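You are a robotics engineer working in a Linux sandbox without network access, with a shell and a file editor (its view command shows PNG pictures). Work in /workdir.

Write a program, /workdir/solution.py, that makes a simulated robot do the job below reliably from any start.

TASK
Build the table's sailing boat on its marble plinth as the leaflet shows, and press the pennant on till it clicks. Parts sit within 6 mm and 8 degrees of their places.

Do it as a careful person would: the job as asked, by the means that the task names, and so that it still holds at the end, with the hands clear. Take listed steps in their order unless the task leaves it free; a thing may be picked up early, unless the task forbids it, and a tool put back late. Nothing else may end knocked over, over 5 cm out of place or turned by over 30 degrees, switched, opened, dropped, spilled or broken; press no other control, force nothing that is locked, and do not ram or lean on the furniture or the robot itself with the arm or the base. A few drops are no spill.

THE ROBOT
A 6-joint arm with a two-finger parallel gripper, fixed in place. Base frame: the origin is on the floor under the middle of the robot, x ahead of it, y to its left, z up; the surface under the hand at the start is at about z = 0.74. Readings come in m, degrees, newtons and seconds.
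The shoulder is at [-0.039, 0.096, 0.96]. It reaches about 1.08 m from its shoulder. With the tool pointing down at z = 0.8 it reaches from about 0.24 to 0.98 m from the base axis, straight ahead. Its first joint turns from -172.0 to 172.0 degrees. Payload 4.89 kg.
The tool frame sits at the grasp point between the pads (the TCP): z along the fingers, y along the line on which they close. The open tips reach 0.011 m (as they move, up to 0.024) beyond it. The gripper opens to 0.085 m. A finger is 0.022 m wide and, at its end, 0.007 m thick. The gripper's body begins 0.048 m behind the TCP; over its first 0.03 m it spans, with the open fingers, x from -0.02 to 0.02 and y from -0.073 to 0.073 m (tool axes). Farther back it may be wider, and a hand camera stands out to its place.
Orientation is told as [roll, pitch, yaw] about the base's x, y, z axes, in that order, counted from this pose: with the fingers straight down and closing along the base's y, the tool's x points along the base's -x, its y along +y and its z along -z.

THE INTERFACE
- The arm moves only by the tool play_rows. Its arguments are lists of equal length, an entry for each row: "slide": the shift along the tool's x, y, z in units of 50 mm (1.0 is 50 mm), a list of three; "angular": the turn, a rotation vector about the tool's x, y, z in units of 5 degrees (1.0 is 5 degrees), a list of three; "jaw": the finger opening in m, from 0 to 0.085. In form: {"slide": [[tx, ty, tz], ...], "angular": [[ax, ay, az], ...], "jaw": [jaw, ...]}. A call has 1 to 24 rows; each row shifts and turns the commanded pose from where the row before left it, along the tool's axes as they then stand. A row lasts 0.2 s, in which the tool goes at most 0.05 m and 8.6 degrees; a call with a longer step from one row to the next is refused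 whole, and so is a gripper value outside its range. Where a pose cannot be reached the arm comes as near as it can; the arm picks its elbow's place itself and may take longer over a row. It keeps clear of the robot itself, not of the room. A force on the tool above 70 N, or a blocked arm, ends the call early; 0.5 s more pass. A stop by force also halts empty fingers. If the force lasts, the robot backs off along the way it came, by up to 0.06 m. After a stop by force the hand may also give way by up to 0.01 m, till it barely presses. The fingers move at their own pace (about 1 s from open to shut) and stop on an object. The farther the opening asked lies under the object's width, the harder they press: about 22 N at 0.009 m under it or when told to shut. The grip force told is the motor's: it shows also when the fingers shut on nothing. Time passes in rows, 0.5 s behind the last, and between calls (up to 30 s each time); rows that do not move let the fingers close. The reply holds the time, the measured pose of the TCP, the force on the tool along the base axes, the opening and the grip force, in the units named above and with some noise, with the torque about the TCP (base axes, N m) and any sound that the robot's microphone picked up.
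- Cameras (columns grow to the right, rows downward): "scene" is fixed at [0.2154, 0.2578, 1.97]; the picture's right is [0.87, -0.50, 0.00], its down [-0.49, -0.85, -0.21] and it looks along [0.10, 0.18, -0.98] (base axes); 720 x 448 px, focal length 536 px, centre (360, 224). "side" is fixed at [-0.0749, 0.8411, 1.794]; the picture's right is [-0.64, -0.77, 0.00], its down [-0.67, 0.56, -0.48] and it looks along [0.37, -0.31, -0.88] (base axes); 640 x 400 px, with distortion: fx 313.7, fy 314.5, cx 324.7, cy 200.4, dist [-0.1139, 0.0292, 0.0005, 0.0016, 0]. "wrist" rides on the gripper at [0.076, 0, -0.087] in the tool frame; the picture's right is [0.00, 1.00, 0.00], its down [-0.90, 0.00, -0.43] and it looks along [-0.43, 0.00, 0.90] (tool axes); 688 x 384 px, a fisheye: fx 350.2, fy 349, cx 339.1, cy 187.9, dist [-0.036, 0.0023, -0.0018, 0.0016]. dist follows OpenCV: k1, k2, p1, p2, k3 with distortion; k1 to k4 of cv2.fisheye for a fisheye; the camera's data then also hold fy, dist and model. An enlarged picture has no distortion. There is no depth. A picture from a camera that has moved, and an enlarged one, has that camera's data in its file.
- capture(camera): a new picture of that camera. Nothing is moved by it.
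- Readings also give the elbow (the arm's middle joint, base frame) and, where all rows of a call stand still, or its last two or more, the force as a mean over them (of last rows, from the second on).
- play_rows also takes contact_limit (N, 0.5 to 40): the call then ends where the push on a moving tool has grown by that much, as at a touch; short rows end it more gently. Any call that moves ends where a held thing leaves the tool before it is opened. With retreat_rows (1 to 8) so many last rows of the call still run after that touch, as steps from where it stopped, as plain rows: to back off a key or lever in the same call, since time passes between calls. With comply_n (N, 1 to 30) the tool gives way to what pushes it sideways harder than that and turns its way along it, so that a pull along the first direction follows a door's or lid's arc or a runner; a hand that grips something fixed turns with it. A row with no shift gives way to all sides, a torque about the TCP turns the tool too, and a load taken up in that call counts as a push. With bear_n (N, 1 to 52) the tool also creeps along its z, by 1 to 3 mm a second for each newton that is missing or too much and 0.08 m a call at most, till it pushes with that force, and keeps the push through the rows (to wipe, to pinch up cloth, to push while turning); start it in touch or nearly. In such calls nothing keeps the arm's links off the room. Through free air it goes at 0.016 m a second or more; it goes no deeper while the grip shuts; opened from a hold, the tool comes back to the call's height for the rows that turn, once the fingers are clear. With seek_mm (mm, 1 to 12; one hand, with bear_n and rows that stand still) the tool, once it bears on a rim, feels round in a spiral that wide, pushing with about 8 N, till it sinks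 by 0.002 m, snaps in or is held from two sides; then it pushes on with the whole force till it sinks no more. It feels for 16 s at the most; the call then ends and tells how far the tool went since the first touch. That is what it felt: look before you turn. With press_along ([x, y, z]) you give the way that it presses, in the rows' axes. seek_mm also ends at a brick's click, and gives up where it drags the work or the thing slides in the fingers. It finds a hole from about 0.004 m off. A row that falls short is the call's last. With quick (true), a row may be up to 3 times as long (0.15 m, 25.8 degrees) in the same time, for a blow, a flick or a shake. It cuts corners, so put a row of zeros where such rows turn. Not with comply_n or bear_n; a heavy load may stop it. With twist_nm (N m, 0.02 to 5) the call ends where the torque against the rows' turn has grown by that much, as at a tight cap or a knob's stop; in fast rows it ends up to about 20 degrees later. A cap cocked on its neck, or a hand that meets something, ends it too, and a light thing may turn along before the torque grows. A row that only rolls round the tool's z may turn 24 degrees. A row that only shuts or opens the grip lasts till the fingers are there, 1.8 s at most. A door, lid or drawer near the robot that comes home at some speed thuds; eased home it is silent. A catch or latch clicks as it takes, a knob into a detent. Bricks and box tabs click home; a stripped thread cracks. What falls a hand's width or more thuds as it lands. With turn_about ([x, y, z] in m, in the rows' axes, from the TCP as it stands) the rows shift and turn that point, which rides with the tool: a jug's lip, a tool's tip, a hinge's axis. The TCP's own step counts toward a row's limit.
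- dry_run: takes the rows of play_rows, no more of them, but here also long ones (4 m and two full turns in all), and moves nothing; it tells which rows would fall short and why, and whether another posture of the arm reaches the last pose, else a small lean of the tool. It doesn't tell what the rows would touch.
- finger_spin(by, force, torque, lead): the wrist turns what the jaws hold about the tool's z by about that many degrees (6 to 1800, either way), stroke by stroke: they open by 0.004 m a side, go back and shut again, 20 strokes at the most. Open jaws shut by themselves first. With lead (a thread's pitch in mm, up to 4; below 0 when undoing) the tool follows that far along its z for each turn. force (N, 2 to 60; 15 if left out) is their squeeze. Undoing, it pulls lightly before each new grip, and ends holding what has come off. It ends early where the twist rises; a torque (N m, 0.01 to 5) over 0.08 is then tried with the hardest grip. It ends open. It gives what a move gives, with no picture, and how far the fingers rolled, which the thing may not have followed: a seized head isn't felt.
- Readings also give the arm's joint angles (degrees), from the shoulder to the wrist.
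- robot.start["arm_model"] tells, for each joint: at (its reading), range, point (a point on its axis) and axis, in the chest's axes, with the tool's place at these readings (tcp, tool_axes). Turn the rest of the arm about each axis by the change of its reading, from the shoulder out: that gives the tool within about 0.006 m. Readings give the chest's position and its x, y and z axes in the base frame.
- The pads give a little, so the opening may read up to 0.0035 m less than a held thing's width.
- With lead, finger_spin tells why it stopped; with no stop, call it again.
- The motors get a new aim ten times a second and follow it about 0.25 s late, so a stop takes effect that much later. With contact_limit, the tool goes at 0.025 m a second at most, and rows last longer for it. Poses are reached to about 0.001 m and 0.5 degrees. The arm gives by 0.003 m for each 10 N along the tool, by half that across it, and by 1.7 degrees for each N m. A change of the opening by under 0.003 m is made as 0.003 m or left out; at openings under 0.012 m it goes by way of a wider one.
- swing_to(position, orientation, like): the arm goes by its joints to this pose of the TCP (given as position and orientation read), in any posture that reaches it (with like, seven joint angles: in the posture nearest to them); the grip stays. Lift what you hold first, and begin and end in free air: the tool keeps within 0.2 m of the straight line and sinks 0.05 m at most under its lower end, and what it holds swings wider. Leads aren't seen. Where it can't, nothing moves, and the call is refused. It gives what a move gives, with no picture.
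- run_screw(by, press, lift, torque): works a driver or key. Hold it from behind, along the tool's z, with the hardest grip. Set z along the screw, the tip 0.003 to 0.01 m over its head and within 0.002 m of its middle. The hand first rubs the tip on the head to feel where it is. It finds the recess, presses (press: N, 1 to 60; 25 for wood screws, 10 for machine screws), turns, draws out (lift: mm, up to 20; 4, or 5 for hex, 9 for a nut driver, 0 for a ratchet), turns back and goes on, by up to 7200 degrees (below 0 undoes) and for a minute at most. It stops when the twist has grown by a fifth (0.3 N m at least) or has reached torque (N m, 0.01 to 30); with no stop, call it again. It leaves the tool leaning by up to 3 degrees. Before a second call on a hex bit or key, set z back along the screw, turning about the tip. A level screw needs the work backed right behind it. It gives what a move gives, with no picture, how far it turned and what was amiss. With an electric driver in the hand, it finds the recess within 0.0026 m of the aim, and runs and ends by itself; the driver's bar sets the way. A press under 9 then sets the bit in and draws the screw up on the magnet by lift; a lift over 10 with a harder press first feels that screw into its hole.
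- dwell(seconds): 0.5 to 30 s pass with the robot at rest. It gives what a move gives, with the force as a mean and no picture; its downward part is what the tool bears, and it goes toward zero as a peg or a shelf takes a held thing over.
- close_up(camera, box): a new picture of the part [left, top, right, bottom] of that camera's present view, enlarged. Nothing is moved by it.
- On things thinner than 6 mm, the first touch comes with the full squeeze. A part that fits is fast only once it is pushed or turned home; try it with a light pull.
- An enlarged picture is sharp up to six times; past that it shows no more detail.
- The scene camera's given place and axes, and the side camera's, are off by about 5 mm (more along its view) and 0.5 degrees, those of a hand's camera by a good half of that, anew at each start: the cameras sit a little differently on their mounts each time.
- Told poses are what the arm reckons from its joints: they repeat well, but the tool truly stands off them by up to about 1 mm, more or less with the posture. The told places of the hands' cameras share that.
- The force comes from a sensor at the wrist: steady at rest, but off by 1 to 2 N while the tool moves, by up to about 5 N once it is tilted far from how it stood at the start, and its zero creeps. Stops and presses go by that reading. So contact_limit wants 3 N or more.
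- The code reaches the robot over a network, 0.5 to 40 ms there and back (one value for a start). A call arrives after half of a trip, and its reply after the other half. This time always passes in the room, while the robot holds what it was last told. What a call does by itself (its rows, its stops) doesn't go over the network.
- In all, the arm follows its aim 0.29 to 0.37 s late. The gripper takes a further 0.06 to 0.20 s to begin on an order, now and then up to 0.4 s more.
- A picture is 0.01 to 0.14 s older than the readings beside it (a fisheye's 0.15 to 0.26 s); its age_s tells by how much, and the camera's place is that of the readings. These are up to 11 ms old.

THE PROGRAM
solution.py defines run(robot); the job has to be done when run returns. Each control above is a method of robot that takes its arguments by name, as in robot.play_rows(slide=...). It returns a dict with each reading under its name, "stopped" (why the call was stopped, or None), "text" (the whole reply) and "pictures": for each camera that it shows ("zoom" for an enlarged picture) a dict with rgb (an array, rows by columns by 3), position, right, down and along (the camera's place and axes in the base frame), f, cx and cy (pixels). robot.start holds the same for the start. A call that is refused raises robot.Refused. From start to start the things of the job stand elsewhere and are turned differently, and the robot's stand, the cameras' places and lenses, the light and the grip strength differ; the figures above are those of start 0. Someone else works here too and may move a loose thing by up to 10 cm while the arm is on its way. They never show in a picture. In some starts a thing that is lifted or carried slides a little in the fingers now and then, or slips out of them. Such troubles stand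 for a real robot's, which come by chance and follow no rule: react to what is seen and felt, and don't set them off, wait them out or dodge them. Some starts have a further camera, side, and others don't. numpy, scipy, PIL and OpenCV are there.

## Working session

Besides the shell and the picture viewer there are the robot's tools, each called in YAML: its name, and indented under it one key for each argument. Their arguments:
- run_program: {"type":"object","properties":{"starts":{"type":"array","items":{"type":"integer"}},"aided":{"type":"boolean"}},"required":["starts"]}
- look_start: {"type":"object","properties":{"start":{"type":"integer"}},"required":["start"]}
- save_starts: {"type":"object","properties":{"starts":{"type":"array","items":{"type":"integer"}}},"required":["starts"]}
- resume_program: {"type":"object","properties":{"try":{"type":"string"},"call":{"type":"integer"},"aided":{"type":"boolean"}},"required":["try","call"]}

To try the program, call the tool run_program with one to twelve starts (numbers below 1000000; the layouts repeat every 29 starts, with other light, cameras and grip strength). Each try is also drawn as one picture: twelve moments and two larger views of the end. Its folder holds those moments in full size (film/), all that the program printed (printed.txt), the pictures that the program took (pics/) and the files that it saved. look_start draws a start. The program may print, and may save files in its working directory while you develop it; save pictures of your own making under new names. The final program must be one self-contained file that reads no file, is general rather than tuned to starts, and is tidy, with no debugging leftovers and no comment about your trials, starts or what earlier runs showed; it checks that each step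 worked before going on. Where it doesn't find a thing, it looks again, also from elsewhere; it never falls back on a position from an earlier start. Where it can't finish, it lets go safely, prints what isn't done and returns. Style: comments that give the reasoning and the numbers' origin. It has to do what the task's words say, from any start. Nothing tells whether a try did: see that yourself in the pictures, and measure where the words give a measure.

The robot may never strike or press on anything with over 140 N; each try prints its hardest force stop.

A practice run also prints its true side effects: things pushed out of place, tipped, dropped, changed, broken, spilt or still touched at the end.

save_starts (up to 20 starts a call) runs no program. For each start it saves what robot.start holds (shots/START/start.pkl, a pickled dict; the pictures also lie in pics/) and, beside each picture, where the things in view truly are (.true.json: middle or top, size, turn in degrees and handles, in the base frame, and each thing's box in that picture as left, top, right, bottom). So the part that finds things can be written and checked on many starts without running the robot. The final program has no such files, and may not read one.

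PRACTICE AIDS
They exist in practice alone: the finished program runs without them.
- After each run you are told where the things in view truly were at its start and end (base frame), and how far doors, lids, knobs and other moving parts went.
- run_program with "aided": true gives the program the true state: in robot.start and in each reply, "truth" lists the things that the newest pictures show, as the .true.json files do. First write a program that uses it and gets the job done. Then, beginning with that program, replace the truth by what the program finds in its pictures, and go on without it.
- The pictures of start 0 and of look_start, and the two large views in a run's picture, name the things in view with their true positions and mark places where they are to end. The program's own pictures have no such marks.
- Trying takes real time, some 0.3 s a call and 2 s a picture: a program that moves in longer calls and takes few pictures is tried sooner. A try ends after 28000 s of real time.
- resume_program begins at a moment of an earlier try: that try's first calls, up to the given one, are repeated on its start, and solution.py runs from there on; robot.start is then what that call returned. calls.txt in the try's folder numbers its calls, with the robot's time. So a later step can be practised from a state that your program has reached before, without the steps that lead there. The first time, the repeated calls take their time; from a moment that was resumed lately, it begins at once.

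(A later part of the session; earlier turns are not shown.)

```bash
cd /workdir; cat src/00_head.py src/10_geometry.py src/20_shapes.py src/25_parts.py src/30_hand.py src/32_arm_model.py
```

```text
import copy
from collections import namedtuple
from functools import cached_property, lru_cache
from heapq import heappop, heappush
from itertools import chain, islice, product

import cv2
import numpy as np
from scipy.ndimage import gaussian_filter1d
from scipy.spatial import ConvexHull, cKDTree
from scipy.spatial.transform import Rotation

# --------------------------------------------------------------------------- geometry
# Poses are 4 x 4 matrices, lengths are metres, and angles are degrees.

UP = np.array([0.0, 0.0, 1.0])


def pose(position=(0, 0, 0), rotation=None):
    result = np.eye(4)
    result[:3, 3] = position
    if rotation is not None:
        result[:3, :3] = rotation
    return result


def turn(axis, degrees):
    """A pure rotation about "x", "y", "z" or a unit vector."""
    if isinstance(axis, str):
        axis = np.eye(3)["xyz".index(axis)]
    return pose(rotation=cv2.Rodrigues(np.radians(degrees) * np.asarray(axis, float))[0])


def nudge(step):
    """The pose for six numbers: a shift and a rotation vector in radians."""
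    return pose(step[:3], cv2.Rodrigues(np.array(step[3:6], float))[0])


def as_step(transform):
    """The inverse of nudge."""
    return np.r_[transform[:3, 3], Rotation.from_matrix(transform[:3, :3]).as_rotvec()]


def inverse(transform):
    back = transform[:3, :3].T
    return pose(-back @ transform[:3, 3], back)


def apply(transform, points):
    return np.asarray(points, float) @ transform[:3, :3].T + transform[:3, 3]


def shifted(transform, shift):
    """The same pose, moved along the base axes."""
    return pose(transform[:3, 3] + shift, transform[:3, :3])


def unit(vectors):
    vectors = np.asarray(vectors, float)
    return vectors / np.maximum(np.linalg.norm(vectors, axis=-1, keepdims=True), 1e-12)


def angle_between(first, second):
    return float(np.degrees(np.arccos(np.clip(unit(first) @ unit(second), -1, 1))))


def tipping(start, end):
    """The least rotation that takes one direction to another."""
    axis = np.cross(start, end)
    return turn(unit(axis) if np.linalg.norm(axis) > 1e-9 else "x", angle_between(start, end))


def difference(first, second):
    """The distance and the angle between two poses."""
    cosine = (np.trace(first[:3, :3].T @ second[:3, :3]) - 1) / 2
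    return (float(np.linalg.norm(first[:3, 3] - second[:3, 3])),
            float(np.degrees(np.arccos(np.clip(cosine, -1, 1)))))


def between(first, second, share):
    """The pose that lies the given share of the straight way from one pose to another."""
    swing = as_step(inverse(first) @ second)[3:] * share
    return pose(first[:3, 3] * (1 - share) + second[:3, 3] * share,
                first[:3, :3] @ cv2.Rodrigues(swing)[0])


def heading(transform):
    return float(np.degrees(np.arctan2(transform[1, 0], transform[0, 0])))


def levelled(transform):
    """The upright pose with the same place and heading."""
    return pose(transform[:3, 3]) @ turn("z", heading(transform))


# --------------------------------------------------------------------------- shapes
# Every thing is a union of painted convex solids, given by their corners in millimetres.

# The paints' median colours in pictures that are balanced so that the cloth has its colour.
PAINTS = {
    "table": (112, 150, 118), "wood": (181, 148, 94), "pine": (199, 177, 112),
    "brass": (174, 143, 76), "hole": (57, 62, 57), "blue": (102, 160, 185),
    "navy": (84, 115, 125), "red": (175, 103, 80), "orange": (180, 115, 84),
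    "white": (238, 249, 214), "marble": (213, 223, 187), "hand": (44, 50, 46),
}
PAINT = {name: index for index, name in enumerate(PAINTS)}


def box(x, y, z):
    return np.array([(a, b, c) for a in x for b in y for c in z], float)


def rounded_box(x, y, z, radius):
    """A box whose edges are rounded, with three facets to the quarter circle."""
    core = box(*[(low + radius, high - radius) for low, high in (x, y, z)])
    side, slant = radius, radius * np.sqrt(0.5)
    bumps = np.array([(side, 0, 0), (0, side, 0), (0, 0, side), (slant, slant, 0),
                      (slant, 0, slant), (0, slant, slant)])
    outward = np.sign(core - core.mean(0))
    return (core[:, None] + outward[:, None] * bumps).reshape(-1, 3)


def lathe(profile, x=0.0, sides=20):
    """An upright round solid at the given x, from (z, radius) pairs."""
    angles = np.arange(sides) * 2 * np.pi / sides
    return np.array([(x + r * np.cos(a), r * np.sin(a), z) for z, r in profile for a in angles])


def rod(start, end, radius, sides=12):
    start, end = np.array(start, float), np.array(end, float)
    along = unit(end - start)
    first = unit(np.cross(along, (0.3, 1.0, 0.0) if abs(along[1]) < 0.9 else (1.0, 0.0, 0.0)))
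    angles = np.arange(sides)[:, None] * 2 * np.pi / sides
    ring = radius * (np.cos(angles) * first + np.sin(angles) * np.cross(along, first))
    return np.vstack([start + ring, end + ring])


def plate(outline, thickness):
    """A flat piece in the boat's middle plane, from (x, z) corners."""
    return np.array([(x, y, z) for x, z in outline for y in (-thickness / 2, thickness / 2)])


def ring_pieces(radius, tube, count, sides=12):
    """A torus round z, as convex pieces."""
    around = np.arange(sides) * 2 * np.pi / sides
    reach, height = radius + tube * np.cos(around), tube * np.sin(around)
    cuts = [np.c_[reach * np.cos(a), reach * np.sin(a), height]
            for a in np.arange(count + 1) * 2 * np.pi / count]
    return [np.vstack(pair) for pair in zip(cuts, cuts[1:])]


def square_hole(x, y, z, width):
    """The mouth of a hole, as a dark patch that stands a hair above the surface."""
    return box((x - width / 2, x + width / 2), (y - width / 2, y + width / 2), (z + 0.01, z + 0.04))


class Shape:
    """Painted convex solids, with what is needed to cast rays and to draw outlines."""

    def __init__(self, solids):
        corners, planes, edges, self.first_plane = [], [], [], []
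        corner_count = plane_count = 0
        for number, (points, _) in enumerate(solids):
            hull = ConvexHull(points / 1000)
            _, kept, face = np.unique(np.round(hull.equations, 5) + 0.0, axis=0,
                                      return_index=True, return_inverse=True)
            face = face.ravel() + plane_count
            for one, triangle in enumerate(hull.simplices):
                for opposite, other in enumerate(hull.neighbors[one]):
                    if face[one] < face[other]:
                        ends = np.delete(triangle, opposite) + corner_count
                        edges.append((*ends, face[one], face[other], number))
            self.first_plane.append(plane_count)
            corners.append(hull.points)
            planes.append(hull.equations[kept])
            corner_count += len(points)
            plane_count += len(kept)
        self.solids = corners
        self.first_corner = np.cumsum([0] + [len(points) for points in corners[:-1]])
        self.corners = np.vstack(corners)
        self.planes = np.vstack(planes)
        self.edges = np.array(edges)
        self.paints = np.array([PAINT[paint] for _, paint in solids])
        self.low, self.high = self.corners.min(0), self.corners.max(0)
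        self.middle = (self.low + self.high) / 2
        self.radius = float(np.linalg.norm(self.corners - self.middle, axis=1).max())

    def cast(self, origin, rays):
        """For unit rays in the shape's frame: how far each goes, and which solid it meets."""
        reach, solid = np.full(len(rays), np.inf), np.zeros(len(rays), int)
        to_middle = self.middle - origin
        near = np.flatnonzero(to_middle @ to_middle - (rays @ to_middle) ** 2 < self.radius ** 2)
        gap = -(self.planes[:, :3] @ origin + self.planes[:, 3])
        for begin in range(0, len(near), 2000):
            chosen = near[begin:begin + 2000]
            slope = rays[chosen] @ self.planes[:, :3].T
            slope[slope == 0] = 1e-12
            meets = gap / slope
            enter = np.maximum.reduceat(np.where(slope < 0, meets, -np.inf), self.first_plane, 1)
            leave = np.minimum.reduceat(np.where(slope > 0, meets, np.inf), self.first_plane, 1)
            enter[(enter >= leave) | (enter < 0)] = np.inf
            reach[chosen], solid[chosen] = enter.min(1), enter.argmin(1)
        return reach, solid

    def rim(self, eye):
        """The edges that bound each solid as seen from a point in the shape's frame."""
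        facing = self.planes[:, :3] @ eye + self.planes[:, 3] > 0
        return self.edges[facing[self.edges[:, 2]] != facing[self.edges[:, 3]]]

    def resting(self, down):
        """The pose on z = 0 in which the given direction of the shape points down."""
        rotation = tipping(down, -UP)
        x, y, _ = apply(rotation, self.middle)
        return shifted(rotation, (-x, -y, -apply(rotation, self.corners)[:, 2].min()))

    @cached_property
    def cloud(self):
        """Points on the outside, about 3 mm apart (more on large things), for clearances."""
        return self.surface(max(0.003, self.radius / 35))

    @cached_property
    def fine_cloud(self):
        return self.surface(max(0.001, self.radius / 130))

    def surface(self, spacing):
        found = []
        for points in self.solids:
            for a, b, c in points[ConvexHull(points).simplices]:
                steps = int(np.linalg.norm([b - a, c - a, c - b], axis=1).max() / spacing) + 1
                i, j = np.triu_indices(steps + 1)
                found.append(a + np.outer(i, b - a) / steps + np.outer(j - i, c - a) / steps)
        found = np.vstack(found)
        return found[np.unique(np.round(found / spacing), axis=0, return_index=True)[1]]


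# --------------------------------------------------------------------------- the kit
# All sizes were measured in close-ups of the hand's camera. A part's frame has x toward the bow
# and z up; its origin lies on the axis of its tenon or hole, at the level that it is seated on.

TABLE = 0.74
HOLE = 8.6                # square holes; the 8 mm tenons have chamfers of 0.9 mm
TENON = 22.0              # how deep a tenon goes in
DECK_HOLES = {"rudder": -145, "mizzen": -100, "wheel": -68, "main sail": 16, "jib": 112}
SPARE_X = {"sail block": -50, "fittings block": -71}      # each block has one empty hole
DECK_HALF_WIDTHS = (20.0, 22.6, 24.7, 26.45, 27.75, 28.6, 29.0, 29.05, 28.8, 28.2, 27.05, 25.2,
                    22.5, 18.95, 14.4, 8.8, 2.0)          # every 20 mm from stern to bow


def tenon(top):
    return np.vstack([box((-4, 4), (-4, 4), (top, 1.5 - TENON)),
                      box((-3.1, 3.1), (-3.1, 3.1), (-TENON,))]), "wood"


def plinth_solids():
    solids = [(rounded_box((-120, 120), (-50, 50), (0, 20), 1.5), "marble"),
              (box((-35, 35), (-50.4, -50), (3, 17)), "brass")]         # the name plate
    for x, radius in ((-50, 5.5), (50, 4.0)):       # the thick peg is the one toward the stern
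        solids += [(lathe([(20, 13), (30, 13)], x), "brass"),
                   (lathe([(30, radius), (43, radius), (46, radius - 1.85)], x), "brass")]
    return solids


def hull_solids():
    def waterline(z, length, width):
        return np.array([(x * length, side * half * width, z) for side in (-1, 1)
                         for x, half in zip(range(-160, 161, 20), DECK_HALF_WIDTHS)])
    lines = [waterline(0, 1, 1), waterline(-0.3, 1, 1), waterline(-26.4, 0.93, 0.94),
             waterline(-46, 0.75, 0.63)]
    solids = [(np.vstack(lines[k:k + 2]), paint) for k, paint in enumerate(("wood", "white", "navy"))]
    solids += [(square_hole(x, 0, 0, HOLE), "hole") for x in DECK_HOLES.values()]
    return solids + [(lathe([(0, 4), (8.5, 4), (12, 2.3)], -28), "brass"),      # the cabin's peg
                     (lathe([(0, 6), (12.5, 6), (16, 4)], 70), "brass")]        # the bollard


def wheel_solids():
    hub = np.array([-8.0, 0.0, 23.5])
    solids = [tenon(0), (rounded_box((-6, 6), (-6, 6), (0, 27.4), 0.9), "brass")]
    solids += [(piece[:, [2, 0, 1]] + hub, "wood") for piece in ring_pieces(12.55, 1.83, 16, 8)]
    for angle in np.arange(4) * np.pi / 4:
        spoke = 17 * np.array([0, np.cos(angle), np.sin(angle)])
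        solids.append((rod(hub - spoke, hub + spoke, 1.13, 6), "wood"))
    return solids


def mast_solids(foot, top, boom, tack, clew, head, paint):
    """A round mast on a square tenon, with a boom (x, z, radius) and a triangular sail."""
    boom_end, boom_z, boom_radius = boom
    return [tenon(foot), (lathe([(foot, 5.47), (top, 5.47)]), "wood"),
            (rod((-4.5, 0, boom_z), (boom_end, 0, boom_z), boom_radius), "wood"),
            (plate([(-5.2, tack), (clew, tack), (-5.2, head)], 2.5), paint)]


def block_solids(spare_x):
    return [(box((-85, 85), (-60, 60), (0, 30)), "pine"), (square_hole(spare_x, -35, 30, HOLE), "hole")]


SOLIDS = {
    "plinth": plinth_solids(),
    "hull": hull_solids(),
    "cabin": [(box((-62, 16), (-18, 18), (0, 20)), "blue")]
    + [(square_hole(x, 0, z, 10.3), "hole") for x, z in ((0, 20), (0, -0.05), (-44, -0.05))],
    "lifebuoy": [(piece + (0, 0, 5.3), "white" if k // 3 % 2 else "red")
                 for k, piece in enumerate(ring_pieces(12.75, 5.3, 24, 14))],
    "wheel": wheel_solids(),
    "rudder": [tenon(-0.4), (rounded_box((-34, 8), (-6, 6), (-0.4, 15), 1.4), "wood"),
               (plate([(-20, -0.4), (-34, -0.4), (-45.9, -28), (-20, -28)], 4.2), "navy")],
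    "mizzen": mast_solids(22.8, 115.0, (-63.9, 34.0, 2.9), 37.3, -60.4, 110.3, "blue"),
    "jib": [tenon(28), (rod((20.5, 0, 24.3), (-78.2, 0, 141.7), 2.07), "wood"),
            (plate([(18.6, 24.4), (-73.8, 28.1), (-77.9, 140.5)], 2.4), "orange")],
    "main sail": mast_solids(41.1, 165.0, (-99.9, 50.1, 2.9), 53.4, -96.6, 160.7, "white")
    + [(lathe([(165, 3.2), (176.3, 3.2), (178, 2.1)]), "brass")],
    "pennant": [(lathe([(0, 7.5), (18.7, 7.5), (22, 5.45)]), "brass"),
                (plate([(-7, 3.2), (-7, 19.6), (-41, 11.85)], 2.0), "red")],
    "sail block": block_solids(SPARE_X["sail block"]),
    "fittings block": block_solids(SPARE_X["fittings block"])
    + [(lathe([(30, 3), (38.5, 3), (40, 2.1)], 60) - (0, 35, 0), "pine")],      # the pennant's pin
    "leaflet": [(np.vstack([box((-210, 210), (-97, 50), (0,)), box((-210, 210), (53,), (265,)),
                            box((-130, 130), (97,), (0,))]), "white")],
}
SHAPES = {name: Shape(solids) for name, solids in SOLIDS.items()}

def both_sides(x, y, z):
    return [(x, y, z), (x, -y, z)]


# The ways in which a thing can lie, as its direction that then points down: the faces of its
# convex hull that have the centre of mass over them. The most usual one comes first.
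BOTTOM, TOP = (0, 0, -1), (0, 0, 1)
DOWN_SIDES = {
    "hull": [BOTTOM, *both_sides(0.02, 0.91, -0.41), *both_sides(0.03, 1, -0.07)],
    "cabin": [BOTTOM, TOP, *both_sides(0, 1, 0)],
    "wheel": [(1, 0, 0), (-0.985, 0, -0.17), *both_sides(0.66, 0.75, 0),
              *both_sides(0.14, 0.96, -0.25)],
    "rudder": [*both_sides(0, 1, 0), (0.25, 0, -0.97), TOP, (0.98, 0, -0.18)],
    "mizzen": both_sides(-0.04, 1, 0),
    "jib": both_sides(-0.027, 1, 0),
    "main sail": both_sides(-0.026, 1, 0),
    "pennant": [BOTTOM, TOP, *both_sides(-0.156, 0.988, 0)],
}
RESTS = {name: [shape.resting(side) for side in DOWN_SIDES.get(name, [BOTTOM])]
         for name, shape in SHAPES.items()}


def finger_reach(jaw):
    """How far the tips stand beyond the TCP. They swing on links, from 0.011 m when open to
    0.024 m when shut, and an arc of radius 0.057 m passes through these two figures."""
    sine = jaw / 2 / 0.057 - 0.096
    return 0.024 - 0.057 * (1 - np.sqrt(1 - sine ** 2))


@lru_cache(maxsize=None)
def hand_shape(jaw_mm):
    """The hand as its camera sees it, a little too large, to mask what it hides."""
    half, tip = jaw_mm / 2, finger_reach(jaw_mm / 1000) * 1000
    solids = [box((-39, 39), (-40, 40), (-140, -62))]
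    for side in (-1, 1):
        flip = (1, side, 1)
        solids.append(box((-12.5, 12.5), (half - 0.5, half + 9), (tip - 40, tip + 1.5)) * flip)
        solids.append(np.vstack([box((-15, 15), (half + 4, half + 14), (tip - 20,)),
                                 box((-16, 16), (half - 2, half + 32), (tip - 58, tip - 40))]) * flip)
        solids.append(np.vstack([box((-21, 21), (half - 2, half + 14), (tip - 46, tip - 34)),
                                 box((-21, 21), (4, 22), (-85, -70))]) * flip)
        solids.append(np.vstack([box((-15, 15), (half + 15, half + 33), (tip - 58, tip - 42)),
                                 box((-15, 15), (30, 70), (-100, -80))]) * flip)
    return Shape([(points, "hand") for points in solids])


# The arm's sizes, from the axes and points in robot.start["arm_model"].
SHOULDER = np.array([0.06, 0.0, 0.96])
UPPER_ARM, FOREARM, WRIST_OUT, WRIST_ON, WRIST_TO_TCP = 0.425, 0.392, 0.134, 0.1, 0.2421
# The hand's camera in the tool frame, as the task gives it; the columns are right, down, along.
CAMERA = pose((0.076, 0, -0.087)) @ turn("y", -25.5) @ turn("z", 90)
LINK_RADII = np.array([0.085, 0.07, 0.075, 0.055, 0.06, 0.06, 0.044])     # read off pictures
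LINK_BALLS = (3, 10, 3, 12, 6, 5, 9)
CAP = 0.04        # the wrist's three motor housings stand out backward from their joints
# The joints' ranges with a reserve. The elbow and the wrist also keep away from their stretched
# postures, in which a short row would need a long swing. The first two joints are limited by
# the robot's body behind the shoulder, whose extent was mapped with dry_run.
JOINT_LOW = np.array([-88, -30, 14, -50, 25, -171])
JOINT_HIGH = np.array([118, 105, 155, 255, 146, 171])


def joints_for(tool):
    """The six joint angles for a pose of the TCP, in the elbow-up posture; None if out of reach."""
    along = tool[:3, 2]
    wrist = tool[:3, 3] - WRIST_TO_TCP * along - SHOULDER
    out = np.hypot(wrist[0], wrist[1])
    if out < WRIST_OUT + 0.05:
        return None
    base = np.arctan2(wrist[1], wrist[0]) - np.arcsin(WRIST_OUT / out)
    ahead = np.array([np.cos(base), np.sin(base), 0.0])
    sideways = np.arcsin(np.clip(along[0] * ahead[1] - along[1] * ahead[0], -1, 1))
    pitch = np.arctan2(-along @ ahead, -along[2])
    reach = wrist @ ahead - WRIST_ON * np.cos(pitch)
    rise = wrist[2] + WRIST_ON * np.sin(pitch)
    cosine = (reach ** 2 + rise ** 2 - UPPER_ARM ** 2 - FOREARM ** 2) / (2 * UPPER_ARM * FOREARM)
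    if abs(cosine) > 1:
        return None
    elbow = np.arccos(cosine)
    lift = np.arctan2(reach, rise) - np.arctan2(FOREARM * np.sin(elbow), UPPER_ARM + FOREARM * cosine)
    rest = np.sin(pitch) * UP - np.cos(pitch) * ahead
    roll = np.arctan2(-tool[:3, 1] @ rest, tool[:3, 0] @ rest)
    joints = np.degrees([base, lift, elbow, lift + elbow - pitch, np.pi / 2 + sideways, roll])
    if joints[0] > 108 + 3.6 * joints[1]:     # turned left and leaning back, the arm meets the body
        return None
    return joints if np.all((joints >= JOINT_LOW) & (joints <= JOINT_HIGH)) else None


def posture(joints):
    """The pose of the TCP, and the two ends of each link's middle line, from shoulder to hand."""
    base, lift, elbow, bend, swivel, roll = np.radians(joints)
    ahead = np.array([np.cos(base), np.sin(base), 0.0])
    left = np.array([-ahead[1], ahead[0], 0.0])
    pitch = lift + elbow - bend
    onward = np.cos(pitch) * ahead - np.sin(pitch) * UP
    down = -np.cos(pitch) * UP - np.sin(pitch) * ahead
    along = down * np.sin(swivel) + left * np.cos(swivel)
    across = left * np.sin(swivel) - down * np.cos(swivel)
    axes = np.array([np.sin(roll) * across - np.cos(roll) * onward,
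                     np.cos(roll) * across + np.sin(roll) * onward, along]).T
    knee = SHOULDER + UPPER_ARM * (np.sin(lift) * ahead + np.cos(lift) * UP)
    cuff = knee + FOREARM * (np.sin(lift + elbow) * ahead + np.cos(lift + elbow) * UP)
    wrist = cuff + WRIST_OUT * left + WRIST_ON * onward
    out = WRIST_OUT * left
    links = np.array([(SHOULDER, SHOULDER + out), (SHOULDER + out, knee + out), (knee + out, knee),
                      (knee, cuff), (cuff - CAP * left, cuff + out), (cuff + out - CAP * onward, wrist),
                      (wrist - CAP * along, wrist + 0.135 * along)])
    return pose(wrist + WRIST_TO_TCP * along, axes), links


def arm_balls(links):
    """The arm as balls along its links: their middles and radii, from shoulder to hand."""
    link = np.repeat(np.arange(len(LINK_BALLS)), LINK_BALLS)
    share = np.concatenate([np.linspace(0, 1, count) for count in LINK_BALLS])[:, None]
    return links[link, 0] * (1 - share) + links[link, 1] * share, LINK_RADII[link]


TIP_BOXES = 3         # the first boxes below make up the fingertip, which is known exactly
BOX_DOUBT = np.array([0, 0, 0, 1, 2, 2, 3, 3, 3]) / 1000


@lru_cache(maxsize=None)
def hand_boxes(jaw_mm):
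    """Boxes round the hand in the tool frame: their middles and half sizes, for the side y > 0."""
    half, tip = jaw_mm / 2, finger_reach(jaw_mm / 1000) * 1000
    spans = np.array([
        [(-11, 11), (half, half + 7.5), (tip - 38, tip)],           # the pad
        [(-8, 8), (half, half + 11), (tip - 38, tip - 7)],          # its backing, in two steps
        [(-8, 8), (half, half + 16), (tip - 38, tip - 15)],
        [(-14, 14), (half, half + 24), (tip - 52, tip - 28)],       # the knuckles
        [(-20, 20), (min(half, half / 2 + 6), half + 31), (tip - 72, tip - 38)],
        [(-20, 20), (-64, 64), (-102, -48)],                        # the palm and the links
        [(60, 104), (-17, 17), (-122, -77)],                        # the camera
        [(30, 75), (-8, 8), (-146, -100)],                          # its bracket
        [(-58, -30), (-18, 18), (-137, -83)],                       # the box at the back
    ], float) / 1000
    return spans.mean(2), np.ptp(spans, axis=2) / 2
```

```bash
cd /workdir; cat src/55_arm.py src/60_world.py; cat dev/hooks.py
```

```text
# --------------------------------------------------------------------------- driving the arm

OPEN = 0.085
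EMPTY = 0.0012        # a smaller opening holds nothing: the thinnest piece of the kit has 2 mm


class Trouble(Exception):
    """A step did not work out; whoever catches this looks again and tries anew."""


class Hopeless(Exception):
    """There is nothing left to try."""


class Arm:
    """Turns poses into rows. Rows add up on the commanded pose, so `aim` keeps track of that."""

    def __init__(self, robot):
        self.robot = robot
        self.reply = robot.start
        self.aim = self.tool
        self.jaw = min(self.width, OPEN)
        self.still = True
        self.clicked = False
        self.part = None          # the name of the part that it holds
        self.hold = None          # the tool's pose in that part's frame

    @property
    def tool(self):
        """The measured pose of the TCP."""
        rotation = Rotation.from_euler("xyz", self.reply["orientation"], degrees=True).as_matrix()
        return pose(self.reply["position"], rotation * (-1, 1, -1))

    @property
    def joints(self):
        return np.delete(self.reply["joint angles"], 2)       # the third reading is no joint

    @property
    def width(self):
        return max(0.0, self.reply["grip_width"])

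    @property
    def held_place(self):
        return self.tool @ inverse(self.hold)

    @property
    def load(self):
        """The held part's points in the tool frame, if there is one."""
        return apply(inverse(self.hold), SHAPES[self.part].cloud) if self.part else None

    def carried(self, tool):
        """The held part as a body, with the tool at the given pose."""
        return [(SHAPES[self.part], tool @ inverse(self.hold))] if self.part else []

    def check_held(self):
        if self.part and (self.width < EMPTY or "left the tool" in self.reply["text"]):
            name, self.part = self.part, None
            raise Trouble(f"the {name} has slipped out of the fingers")

    def note(self, reply):
        self.reply = reply
        self.clicked |= "snap" in reply["text"] or "click" in reply["text"]

    def play(self, poses, **options):
        """Goes through the poses, a row each. Returns why it stopped early, or None."""
        rows = []
        for last, one in zip([self.aim, *poses], poses):        # a row takes 0.05 m and 8.6 degrees
            shift, swing = difference(last, one)
            count = int(max(shift / 0.049, swing / 8.4)) + 1
            rows += [between(last, one, (k + 1) / count) for k in range(count)]
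        for begin in range(0, len(rows), 24):
            chunk = [self.aim, *rows[begin:begin + 24]]
            steps = np.array([as_step(inverse(a) @ b) for a, b in zip(chunk, chunk[1:])])
            self.note(self.robot.play_rows(slide=(steps[:, :3] / 0.05).tolist(),
                                           angular=(np.degrees(steps[:, 3:]) / 5).tolist(),
                                           jaw=[float(self.jaw)] * len(steps), **options))
            self.aim, self.still = chunk[-1], False
            stopped = self.reply["stopped"] or ("out of reach" in self.reply["text"] and "fell short")
            if stopped:
                # A touch leaves the commanded turn as it was; other stops take over the measured one.
                touch = "on the row's line" in stopped and not np.any(np.abs(steps[:, 3:]) > 1e-4)
                self.aim = pose(self.tool[:3, 3], (self.aim if touch else self.tool)[:3, :3])
                return stopped
        return None

    def straight(self, target, row=0.02, **options):
        """Goes straight to a commanded pose, in rows of at most the given length."""
        shift, swing = difference(self.aim, target)
        count = int(max(shift / row, swing / min(7.0, row * 500))) + 1
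        return self.play([between(self.aim, target, (k + 1) / count) for k in range(count)], **options)

    def slide(self, shift, row=0.02, **options):
        return self.straight(shifted(self.aim, shift), row, **options)

    def reach(self, target, row=0.01, within=0.0003):
        """Brings the measured pose to the target, making up for the play in the joints."""
        self.straight(target, row)
        for _ in range(3):
            error = as_step(inverse(self.tool) @ target)
            if np.linalg.norm(error[:3]) < within and np.degrees(np.linalg.norm(error[3:])) < 0.5:
                break
            self.straight(self.aim @ nudge(0.8 * error), row)

    def go(self, room, target, opening=OPEN):
        """Goes to a pose by a free way; empty fingers take their new opening on the way."""
        if not self.part:
            self.jaw = opening
        # `aim` drifts off the true commanded pose. A measured turn is good to 0.5 degrees only,
        # so it counts half.
        self.aim = pose(self.tool[:3, 3], between(self.aim, self.tool, 0.5)[:3, :3])
        goal = joints_for(target)
        rows = goal is not None and room.path(self.joints, goal, max(self.jaw, self.width), self.load)
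        if not rows:
            raise Trouble("there is no free way for the arm")
        stopped = self.play(rows)
        self.check_held()
        if stopped:
            raise Trouble(f"the arm {stopped}")

    def grip(self, opening):
        self.jaw = float(np.clip(opening, 0, OPEN))
        self.play([self.aim])

    def rest(self):
        """Lets the arm come to rest, since a picture is up to 0.26 s older than its readings."""
        if not self.still:
            self.feel()

    def feel(self):
        """The force on the tool at rest. Its zero depends on the tilt, so only changes count."""
        self.note(self.robot.dwell(seconds=0.5))
        self.still = True
        return np.array(self.reply["mean force"])


# --------------------------------------------------------------------------- what stands where

class Berth:
    """A place for a part: on a peg or in a hole of a carrier, or on the table if there is none.

    `entry` is how far the part has to rise to come free.
    """

    def __init__(self, carrier, offset, entry=0.0):
        self.carrier, self.offset, self.entry = carrier, offset, entry


def seat(carrier, x, y, z, entry, yaw=0):
    return Berth(carrier, pose(np.array([x, y, z]) / 1000) @ turn("z", yaw), entry / 1000)


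# The leaflet's steps, in its order. The lifebuoy looks the same after each quarter turn.
STEPS = {
    "hull": [seat("plinth", 10, 0, 76, 16)],
    "cabin": [seat("hull", DECK_HOLES["main sail"], 0, 0, 12)],
    "lifebuoy": [seat("hull", 70, 0, 0, 16, yaw) for yaw in (0, 90, 180, 270)],
    **{name: [seat("hull", DECK_HOLES[name], 0, 0, TENON)]
       for name in ("wheel", "rudder", "mizzen", "jib")},
    "main sail": [seat("hull", DECK_HOLES["main sail"], 0, 0, TENON + 20)],     # through the cabin
    "pennant": [seat("main sail", 0, 0, 165, 13)],
}
# How the kit is handed over in its two blocks, and the hole in each that is left empty.
STOWED = {
    "mizzen": seat("sail block", 60, -35, 30, TENON), "main sail": seat("sail block", 60, 35, 30, TENON),
    "jib": seat("fittings block", 40, 35, 30, TENON), "pennant": seat("fittings block", 60, -35, 30, 10),
}
SPARE_HOLES = [seat(block, x, -35, 30, TENON, yaw) for block, x in SPARE_X.items()
               for yaw in (0, 90, 180, 270)]
# A pennant that lies flat cannot be pinched at its flag's tip; with the flag on its pin, it can.
PENNANT_PROPS = [Berth("fittings block", pose((0.06, -0.035, 0.041)) @ turn("z", yaw) @ turn("y", 9)
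                       @ turn("x", roll) @ pose((0.022, 0, -0.0116)))
                 for yaw in (90, 135, 180) for roll in (-90, 90)]
WITH_TENON = ("wheel", "rudder", "mizzen", "jib", "main sail")


def spare_berths(name):
    """The holes and pegs in the blocks that take a part."""
    return ([STOWED[name]] if name in STOWED else []) + (SPARE_HOLES if name in WITH_TENON else [])


class World:
    """The places of the things, and which of them rides on which."""

    def __init__(self):
        self.places, self.berths = {}, {}
        self.cloth = None         # the table's outline

    def set(self, name, place):
        """Notes a thing's place and the peg or hole that it is on, if any. Its riders go along."""
        for rider in self.family(name)[1:]:
            self.places[rider] = place @ inverse(self.places[name]) @ self.places[rider]
        self.places[name], self.berths[name] = place, None
        least = np.inf
        for berth in STEPS.get(name, []) + spare_berths(name):
            if berth.carrier in self.places:
                offset = inverse(self.place_of(berth)) @ place
                x, y, z = offset[:3, 3]
                swing = difference(offset, np.eye(4))[1]
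                if np.hypot(x, y) < 0.006 and -0.004 < z < berth.entry and offset[2, 2] > 0.96 and swing < least:
                    self.berths[name], least = berth, swing

    def forget(self, name):
        del self.places[name], self.berths[name]

    def family(self, name):
        """A thing and all that rides on it."""
        riders = [other for other, berth in self.berths.items() if berth and berth.carrier == name]
        return [name] + [member for rider in riders for member in self.family(rider)]

    def seated(self, name, shift=0.003, swing=5.0):
        """Whether a part sits where the leaflet shows it, with a reserve on the 6 mm and 8 degrees."""
        berth = self.berths.get(name)
        if berth not in STEPS[name]:
            return False
        off = difference(self.place_of(berth), self.places[name])
        return off[0] < shift and off[1] < swing

    def berth_now(self, name):
        """The berth that a part is to be taken from, as it truly stands there."""
        return Berth(None, self.places[name], self.berths[name].entry if self.berths[name] else 0.0)

    def bodies(self, without=()):
        return [(SHAPES[name], place) for name, place in self.places.items() if name not in without]

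    def place_of(self, berth):
        return berth.offset if berth.carrier is None else self.places[berth.carrier] @ berth.offset

    def assembly(self, name):
        """One shape for a thing with its riders, in the thing's frame."""
        members = self.family(name)
        if len(members) == 1:
            return SHAPES[name]
        back = inverse(self.places[name])
        return joined({member: back @ self.places[member] for member in members})

    def on_cloth(self, point):
        """How far a point lies inside the table's outline."""
        return cv2.pointPolygonTest(self.cloth, tuple(point[:2].tolist()), True)

    def ground(self, point, without=()):
        """The point of the table, or of a thing on it, that lies right under a point."""
        fall = trace(point, -UP[None], self.bodies(without))[0][0]
        return point - min(fall, point[2] - TABLE) * UP

    def free_spot(self, name):
        """A spot on the table, in easy reach and near the part, with room for the hand round it."""
        tree = Room(self.bodies([name])).tree
        near = self.places.get(name, self.places["plinth"])[:3, 3]
        spots = [SHOULDER * (1, 1, 0) + (out * np.cos(angle), out * np.sin(angle), TABLE)
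                 for out in np.arange(0.4, 0.75, 0.04) for angle in np.radians(range(-150, 150, 4))]
        need = SHAPES[name].radius + 0.1

        def merit(spot):
            room = min(tree.query(spot + 0.03 * UP)[0], self.on_cloth(spot) + 0.05, need)
            return room - 0.03 * np.linalg.norm(spot - near)

        return max(spots, key=merit)


def joined(offsets):
    """One shape from several of the kit's, each at its offset."""
    return Shape([(apply(offset, points / 1000) * 1000, paint)
                  for name, offset in offsets.items() for points, paint in SOLIDS[name]])




# ---- development hooks (not part of the final program)
import time as _time, pickle as _pickle, traceback as _tb
np.set_printoptions(precision=2, suppress=True, linewidth=200)
_NAMES={'boat hull':'hull','blue cabin':'cabin','red lifebuoy':'lifebuoy','steering wheel':'wheel','boat rudder':'rudder','blue mizzen sail':'mizzen','orange jib sail':'jib','white main sail':'main sail','red pennant':'pennant','marble plinth':'plinth'}
_G={'depth':0,'n':0,'call':0,'t':0.0,'truth':{},'pic':0}
_F=open('log.txt','w')
_print=print
def print(*a,**k):
    _print(*a,**k); _print(*a,file=_F,flush=True)
def _log(*a): _print(f"[{_G['call']:3d} {_G['t']:5.0f}]"+' '*_G['depth'],*a,file=_F,flush=True)
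def _name(shape): return next((n for n,s in SHAPES.items() if s is shape),'assembly')
def _d(a,b):
    s=as_step(inverse(a)@b); return f"{s[:3]*1000} {np.degrees(s[3:])}"
class _Robot:
    def __init__(s,r): s.r=r; s.start=r.start; s.Refused=r.Refused
    def __getattr__(s,k):
        def f(**kw):
            r=getattr(s.r,k)(**kw); _G['call']+=1; _G['t']=r.get('time',_G['t'])
            if k in('capture','close_up'): _G['pic']+=1
            for t in r.get('truth',[]): _G['truth'][_NAMES.get(t['name'],t['name'])]=t
            if k in('play_rows','dwell'):
                extra=[l for l in r['text'].split('\n') if not l.startswith(('time','position','orientation','contact_force','wrist_torque','grip_','joint','elbow','chest'))and l.strip()]
                if r['stopped'] or 'contact_limit' in kw or 'bear_n' in kw or any('sound' in l or 'hear' in l or 'click' in l or 'thud' in l for l in extra) or np.abs(r['contact_force']).max()>7:
                    _log('.',len(kw.get('jaw',[])),kw.get('contact_limit',''),np.array(r['position'])*1000,'F',r['contact_force'],'w',r['grip_width'],' '.join(extra)[:150])
            return r
        return f
_fit=fit
def fit(pictures,shape,place,spread,others=(),width=0.004,frame=None):
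    R=_fit(pictures,shape,place,spread,others,width,frame); new,q=R[:2]; n=_name(shape)
    t=_G['truth'].get(n); e='' if t is None else f" err {(apply(new,shape.middle)-t['centre'])*1000}"
    _G['n']+=1; _log(f"fit#{_G['n']} {n} q={q:.2f} d={R.doubt:.2f} moved {_d(place,new)}{e}")
    ims=[]
    for p in pictures:
        im=np.ascontiguousarray(p.rgb.astype(np.uint8)); o=Outline(p,shape,new,others).search(.0006)
        ok=(np.abs(o.misfit(new))<np.maximum(.0004,o.scale))&(o.weight>.3) if len(o.points) else []
        for px,g,f in zip(o.pixels,ok,o.faint): cv2.circle(im,tuple(np.round(px*8).astype(int)),8,(0,255,255) if f else (0,0,255) if g else (255,0,255),-1,cv2.LINE_AA,3)
        ims.append(cv2.resize(im,(im.shape[1]*688//im.shape[0],688)))
    cv2.imwrite(f"f{_G['n']:03d}_{n.replace(' ','')}.jpg",np.hstack(ims)[...,::-1],[1,85])
    return R
_calibrate=calibrate
def calibrate(pictures,bodies,*a):
    r=_calibrate(pictures,bodies,*a); _log('calibrate',_d(np.eye(4),r[0]),'body',_d(bodies[0][1],r[1].place),np.round(r[1][1:],2)); return r
def _wrap(cls,k):
    f=getattr(cls,k)
    def g(s,*a,**kw):
        _log(k,*[x for x in a if isinstance(x,(str,tuple,float))]); _G['depth']+=1; t=_time.process_time()
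        try: r=f(s,*a,**kw)
        finally: _G['depth']-=1
        if isinstance(r,(bool,np.bool_,str)): _log(k,'->',r)
        if k=='route' and r:
            h=s.tools[r[0]]; _log('route ->',r[1].carrier,'w',s.widths[r[0]],'tcp',h[:3,3]*1000,'z',h[:3,2],f'{_time.process_time()-t:.1f}s')
        if k in('build','survey') and cls is Builder:
            _pickle.dump((s.world.places,s.world.cloth,s.eyes.wrist_fix,s.eyes.scene.camera,s.eyes.table_pixels,_G['call']),open(f"state_{a[0].replace(' ','') if a else 'survey'}{'_2' if a and a[0] in _G.setdefault('built',[]) else ''}.pkl",'wb'))
            if a: _G['built'].append(a[0])
            if a: _log('DONE',a[0],_d(s.world.place_of(s.world.berths[a[0]]),s.world.places[a[0]]),f'cpu {_time.process_time():.0f} pics',_G['pic'])
        return r
    setattr(cls,k,g)
for _c,_ks in ((Builder,'pick shove grasp study take_aim lower press_pennant release lay_down build survey'),(Scout,'relocate identify find measure refresh look_into_block calibrate_wrist'),(Planner,'route fallback')):
    for _k in _ks.split():
        if hasattr(_c,_k): _wrap(_c,_k)
_play=Arm.play
def _pl(s,poses,**kw):
    d=difference(s.aim,poses[0])
    if d[0]>.05 or d[1]>8.6: _log('LONG FIRST ROW',d,s.joints,s.aim[:3,3],poses[0][:3,3])
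    r=_play(s,poses,**kw); d=difference(s.aim,s.tool)
    if d[0]>.002 or d[1]>1: _log('aim off',np.array(d)*(1000,1),s.joints)
    return r
Arm.play=_pl
_feel=Arm.feel
def _fl(s):
    r=_feel(s)
    if __import__('sys')._getframe(1).f_code.co_name!='rest': _log('feel',r,s.tool[:3,3]*1000,s.width)
    return r
Arm.feel=_fl
_presence=Evidence.presence
def _pres(s,shape,place,reach=1):
    r=_presence(s,shape,place,reach); _G.setdefault('pres',[]).append(f"{_name(shape)[:4]} {r[0]:.2f}/{r[1]:.1f}"); return r
Evidence.presence=_pres
_log0=_log
def _log(*a):
    if _G.get('pres'): _log0('presence',', '.join(_G.pop('pres')))
    _log0(*a)
_go=Arm.go
def _g(s,room,target,opening=OPEN):
    if s.part in DROP:
        rng=_G.setdefault('rng',np.random.default_rng(int(abs(s.tool[0,3])*1e4)+len(DROP)))
        if rng.random()<.65:
            DROP.remove(s.part); rows=room.path(s.joints,joints_for(target),s.width,s.load)
            s.play(rows[:int(len(rows)*rng.random())+1]); _log('TEST DROP',s.part,s.tool[:3,3]*1000)
            s.grip(min(OPEN,s.width+.02)); s.grip(0); s.rest(); s.check_held()
    return _go(s,room,target,opening)
Arm.go=_g
_run=run
def run(robot):
    if RESUME:
        places,cloth,wf,sc,tp,_G['call']=_pickle.loads(RESUME)
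        def survey(s):
            s.world.cloth,s.eyes.wrist_fix,s.eyes.scene.camera,s.eyes.table_pixels=cloth,wf,sc,tp
            for n in ['leaflet','plinth',*SPARE_X,*STEPS]:
                if n in places: s.world.set(n,places[n])
        Builder.survey=survey
        for c in ('wrist','scene'):
            if c not in robot.start.get('pictures',{}): robot.start.setdefault('pictures',{})[c]=robot.capture(camera=c)['pictures'][c]; _G['call']+=1
    try: _run(_Robot(robot))
    except Exception: print(_tb.format_exc())
    _log('end cpu',_time.process_time(),'pics',_G['pic'])
```

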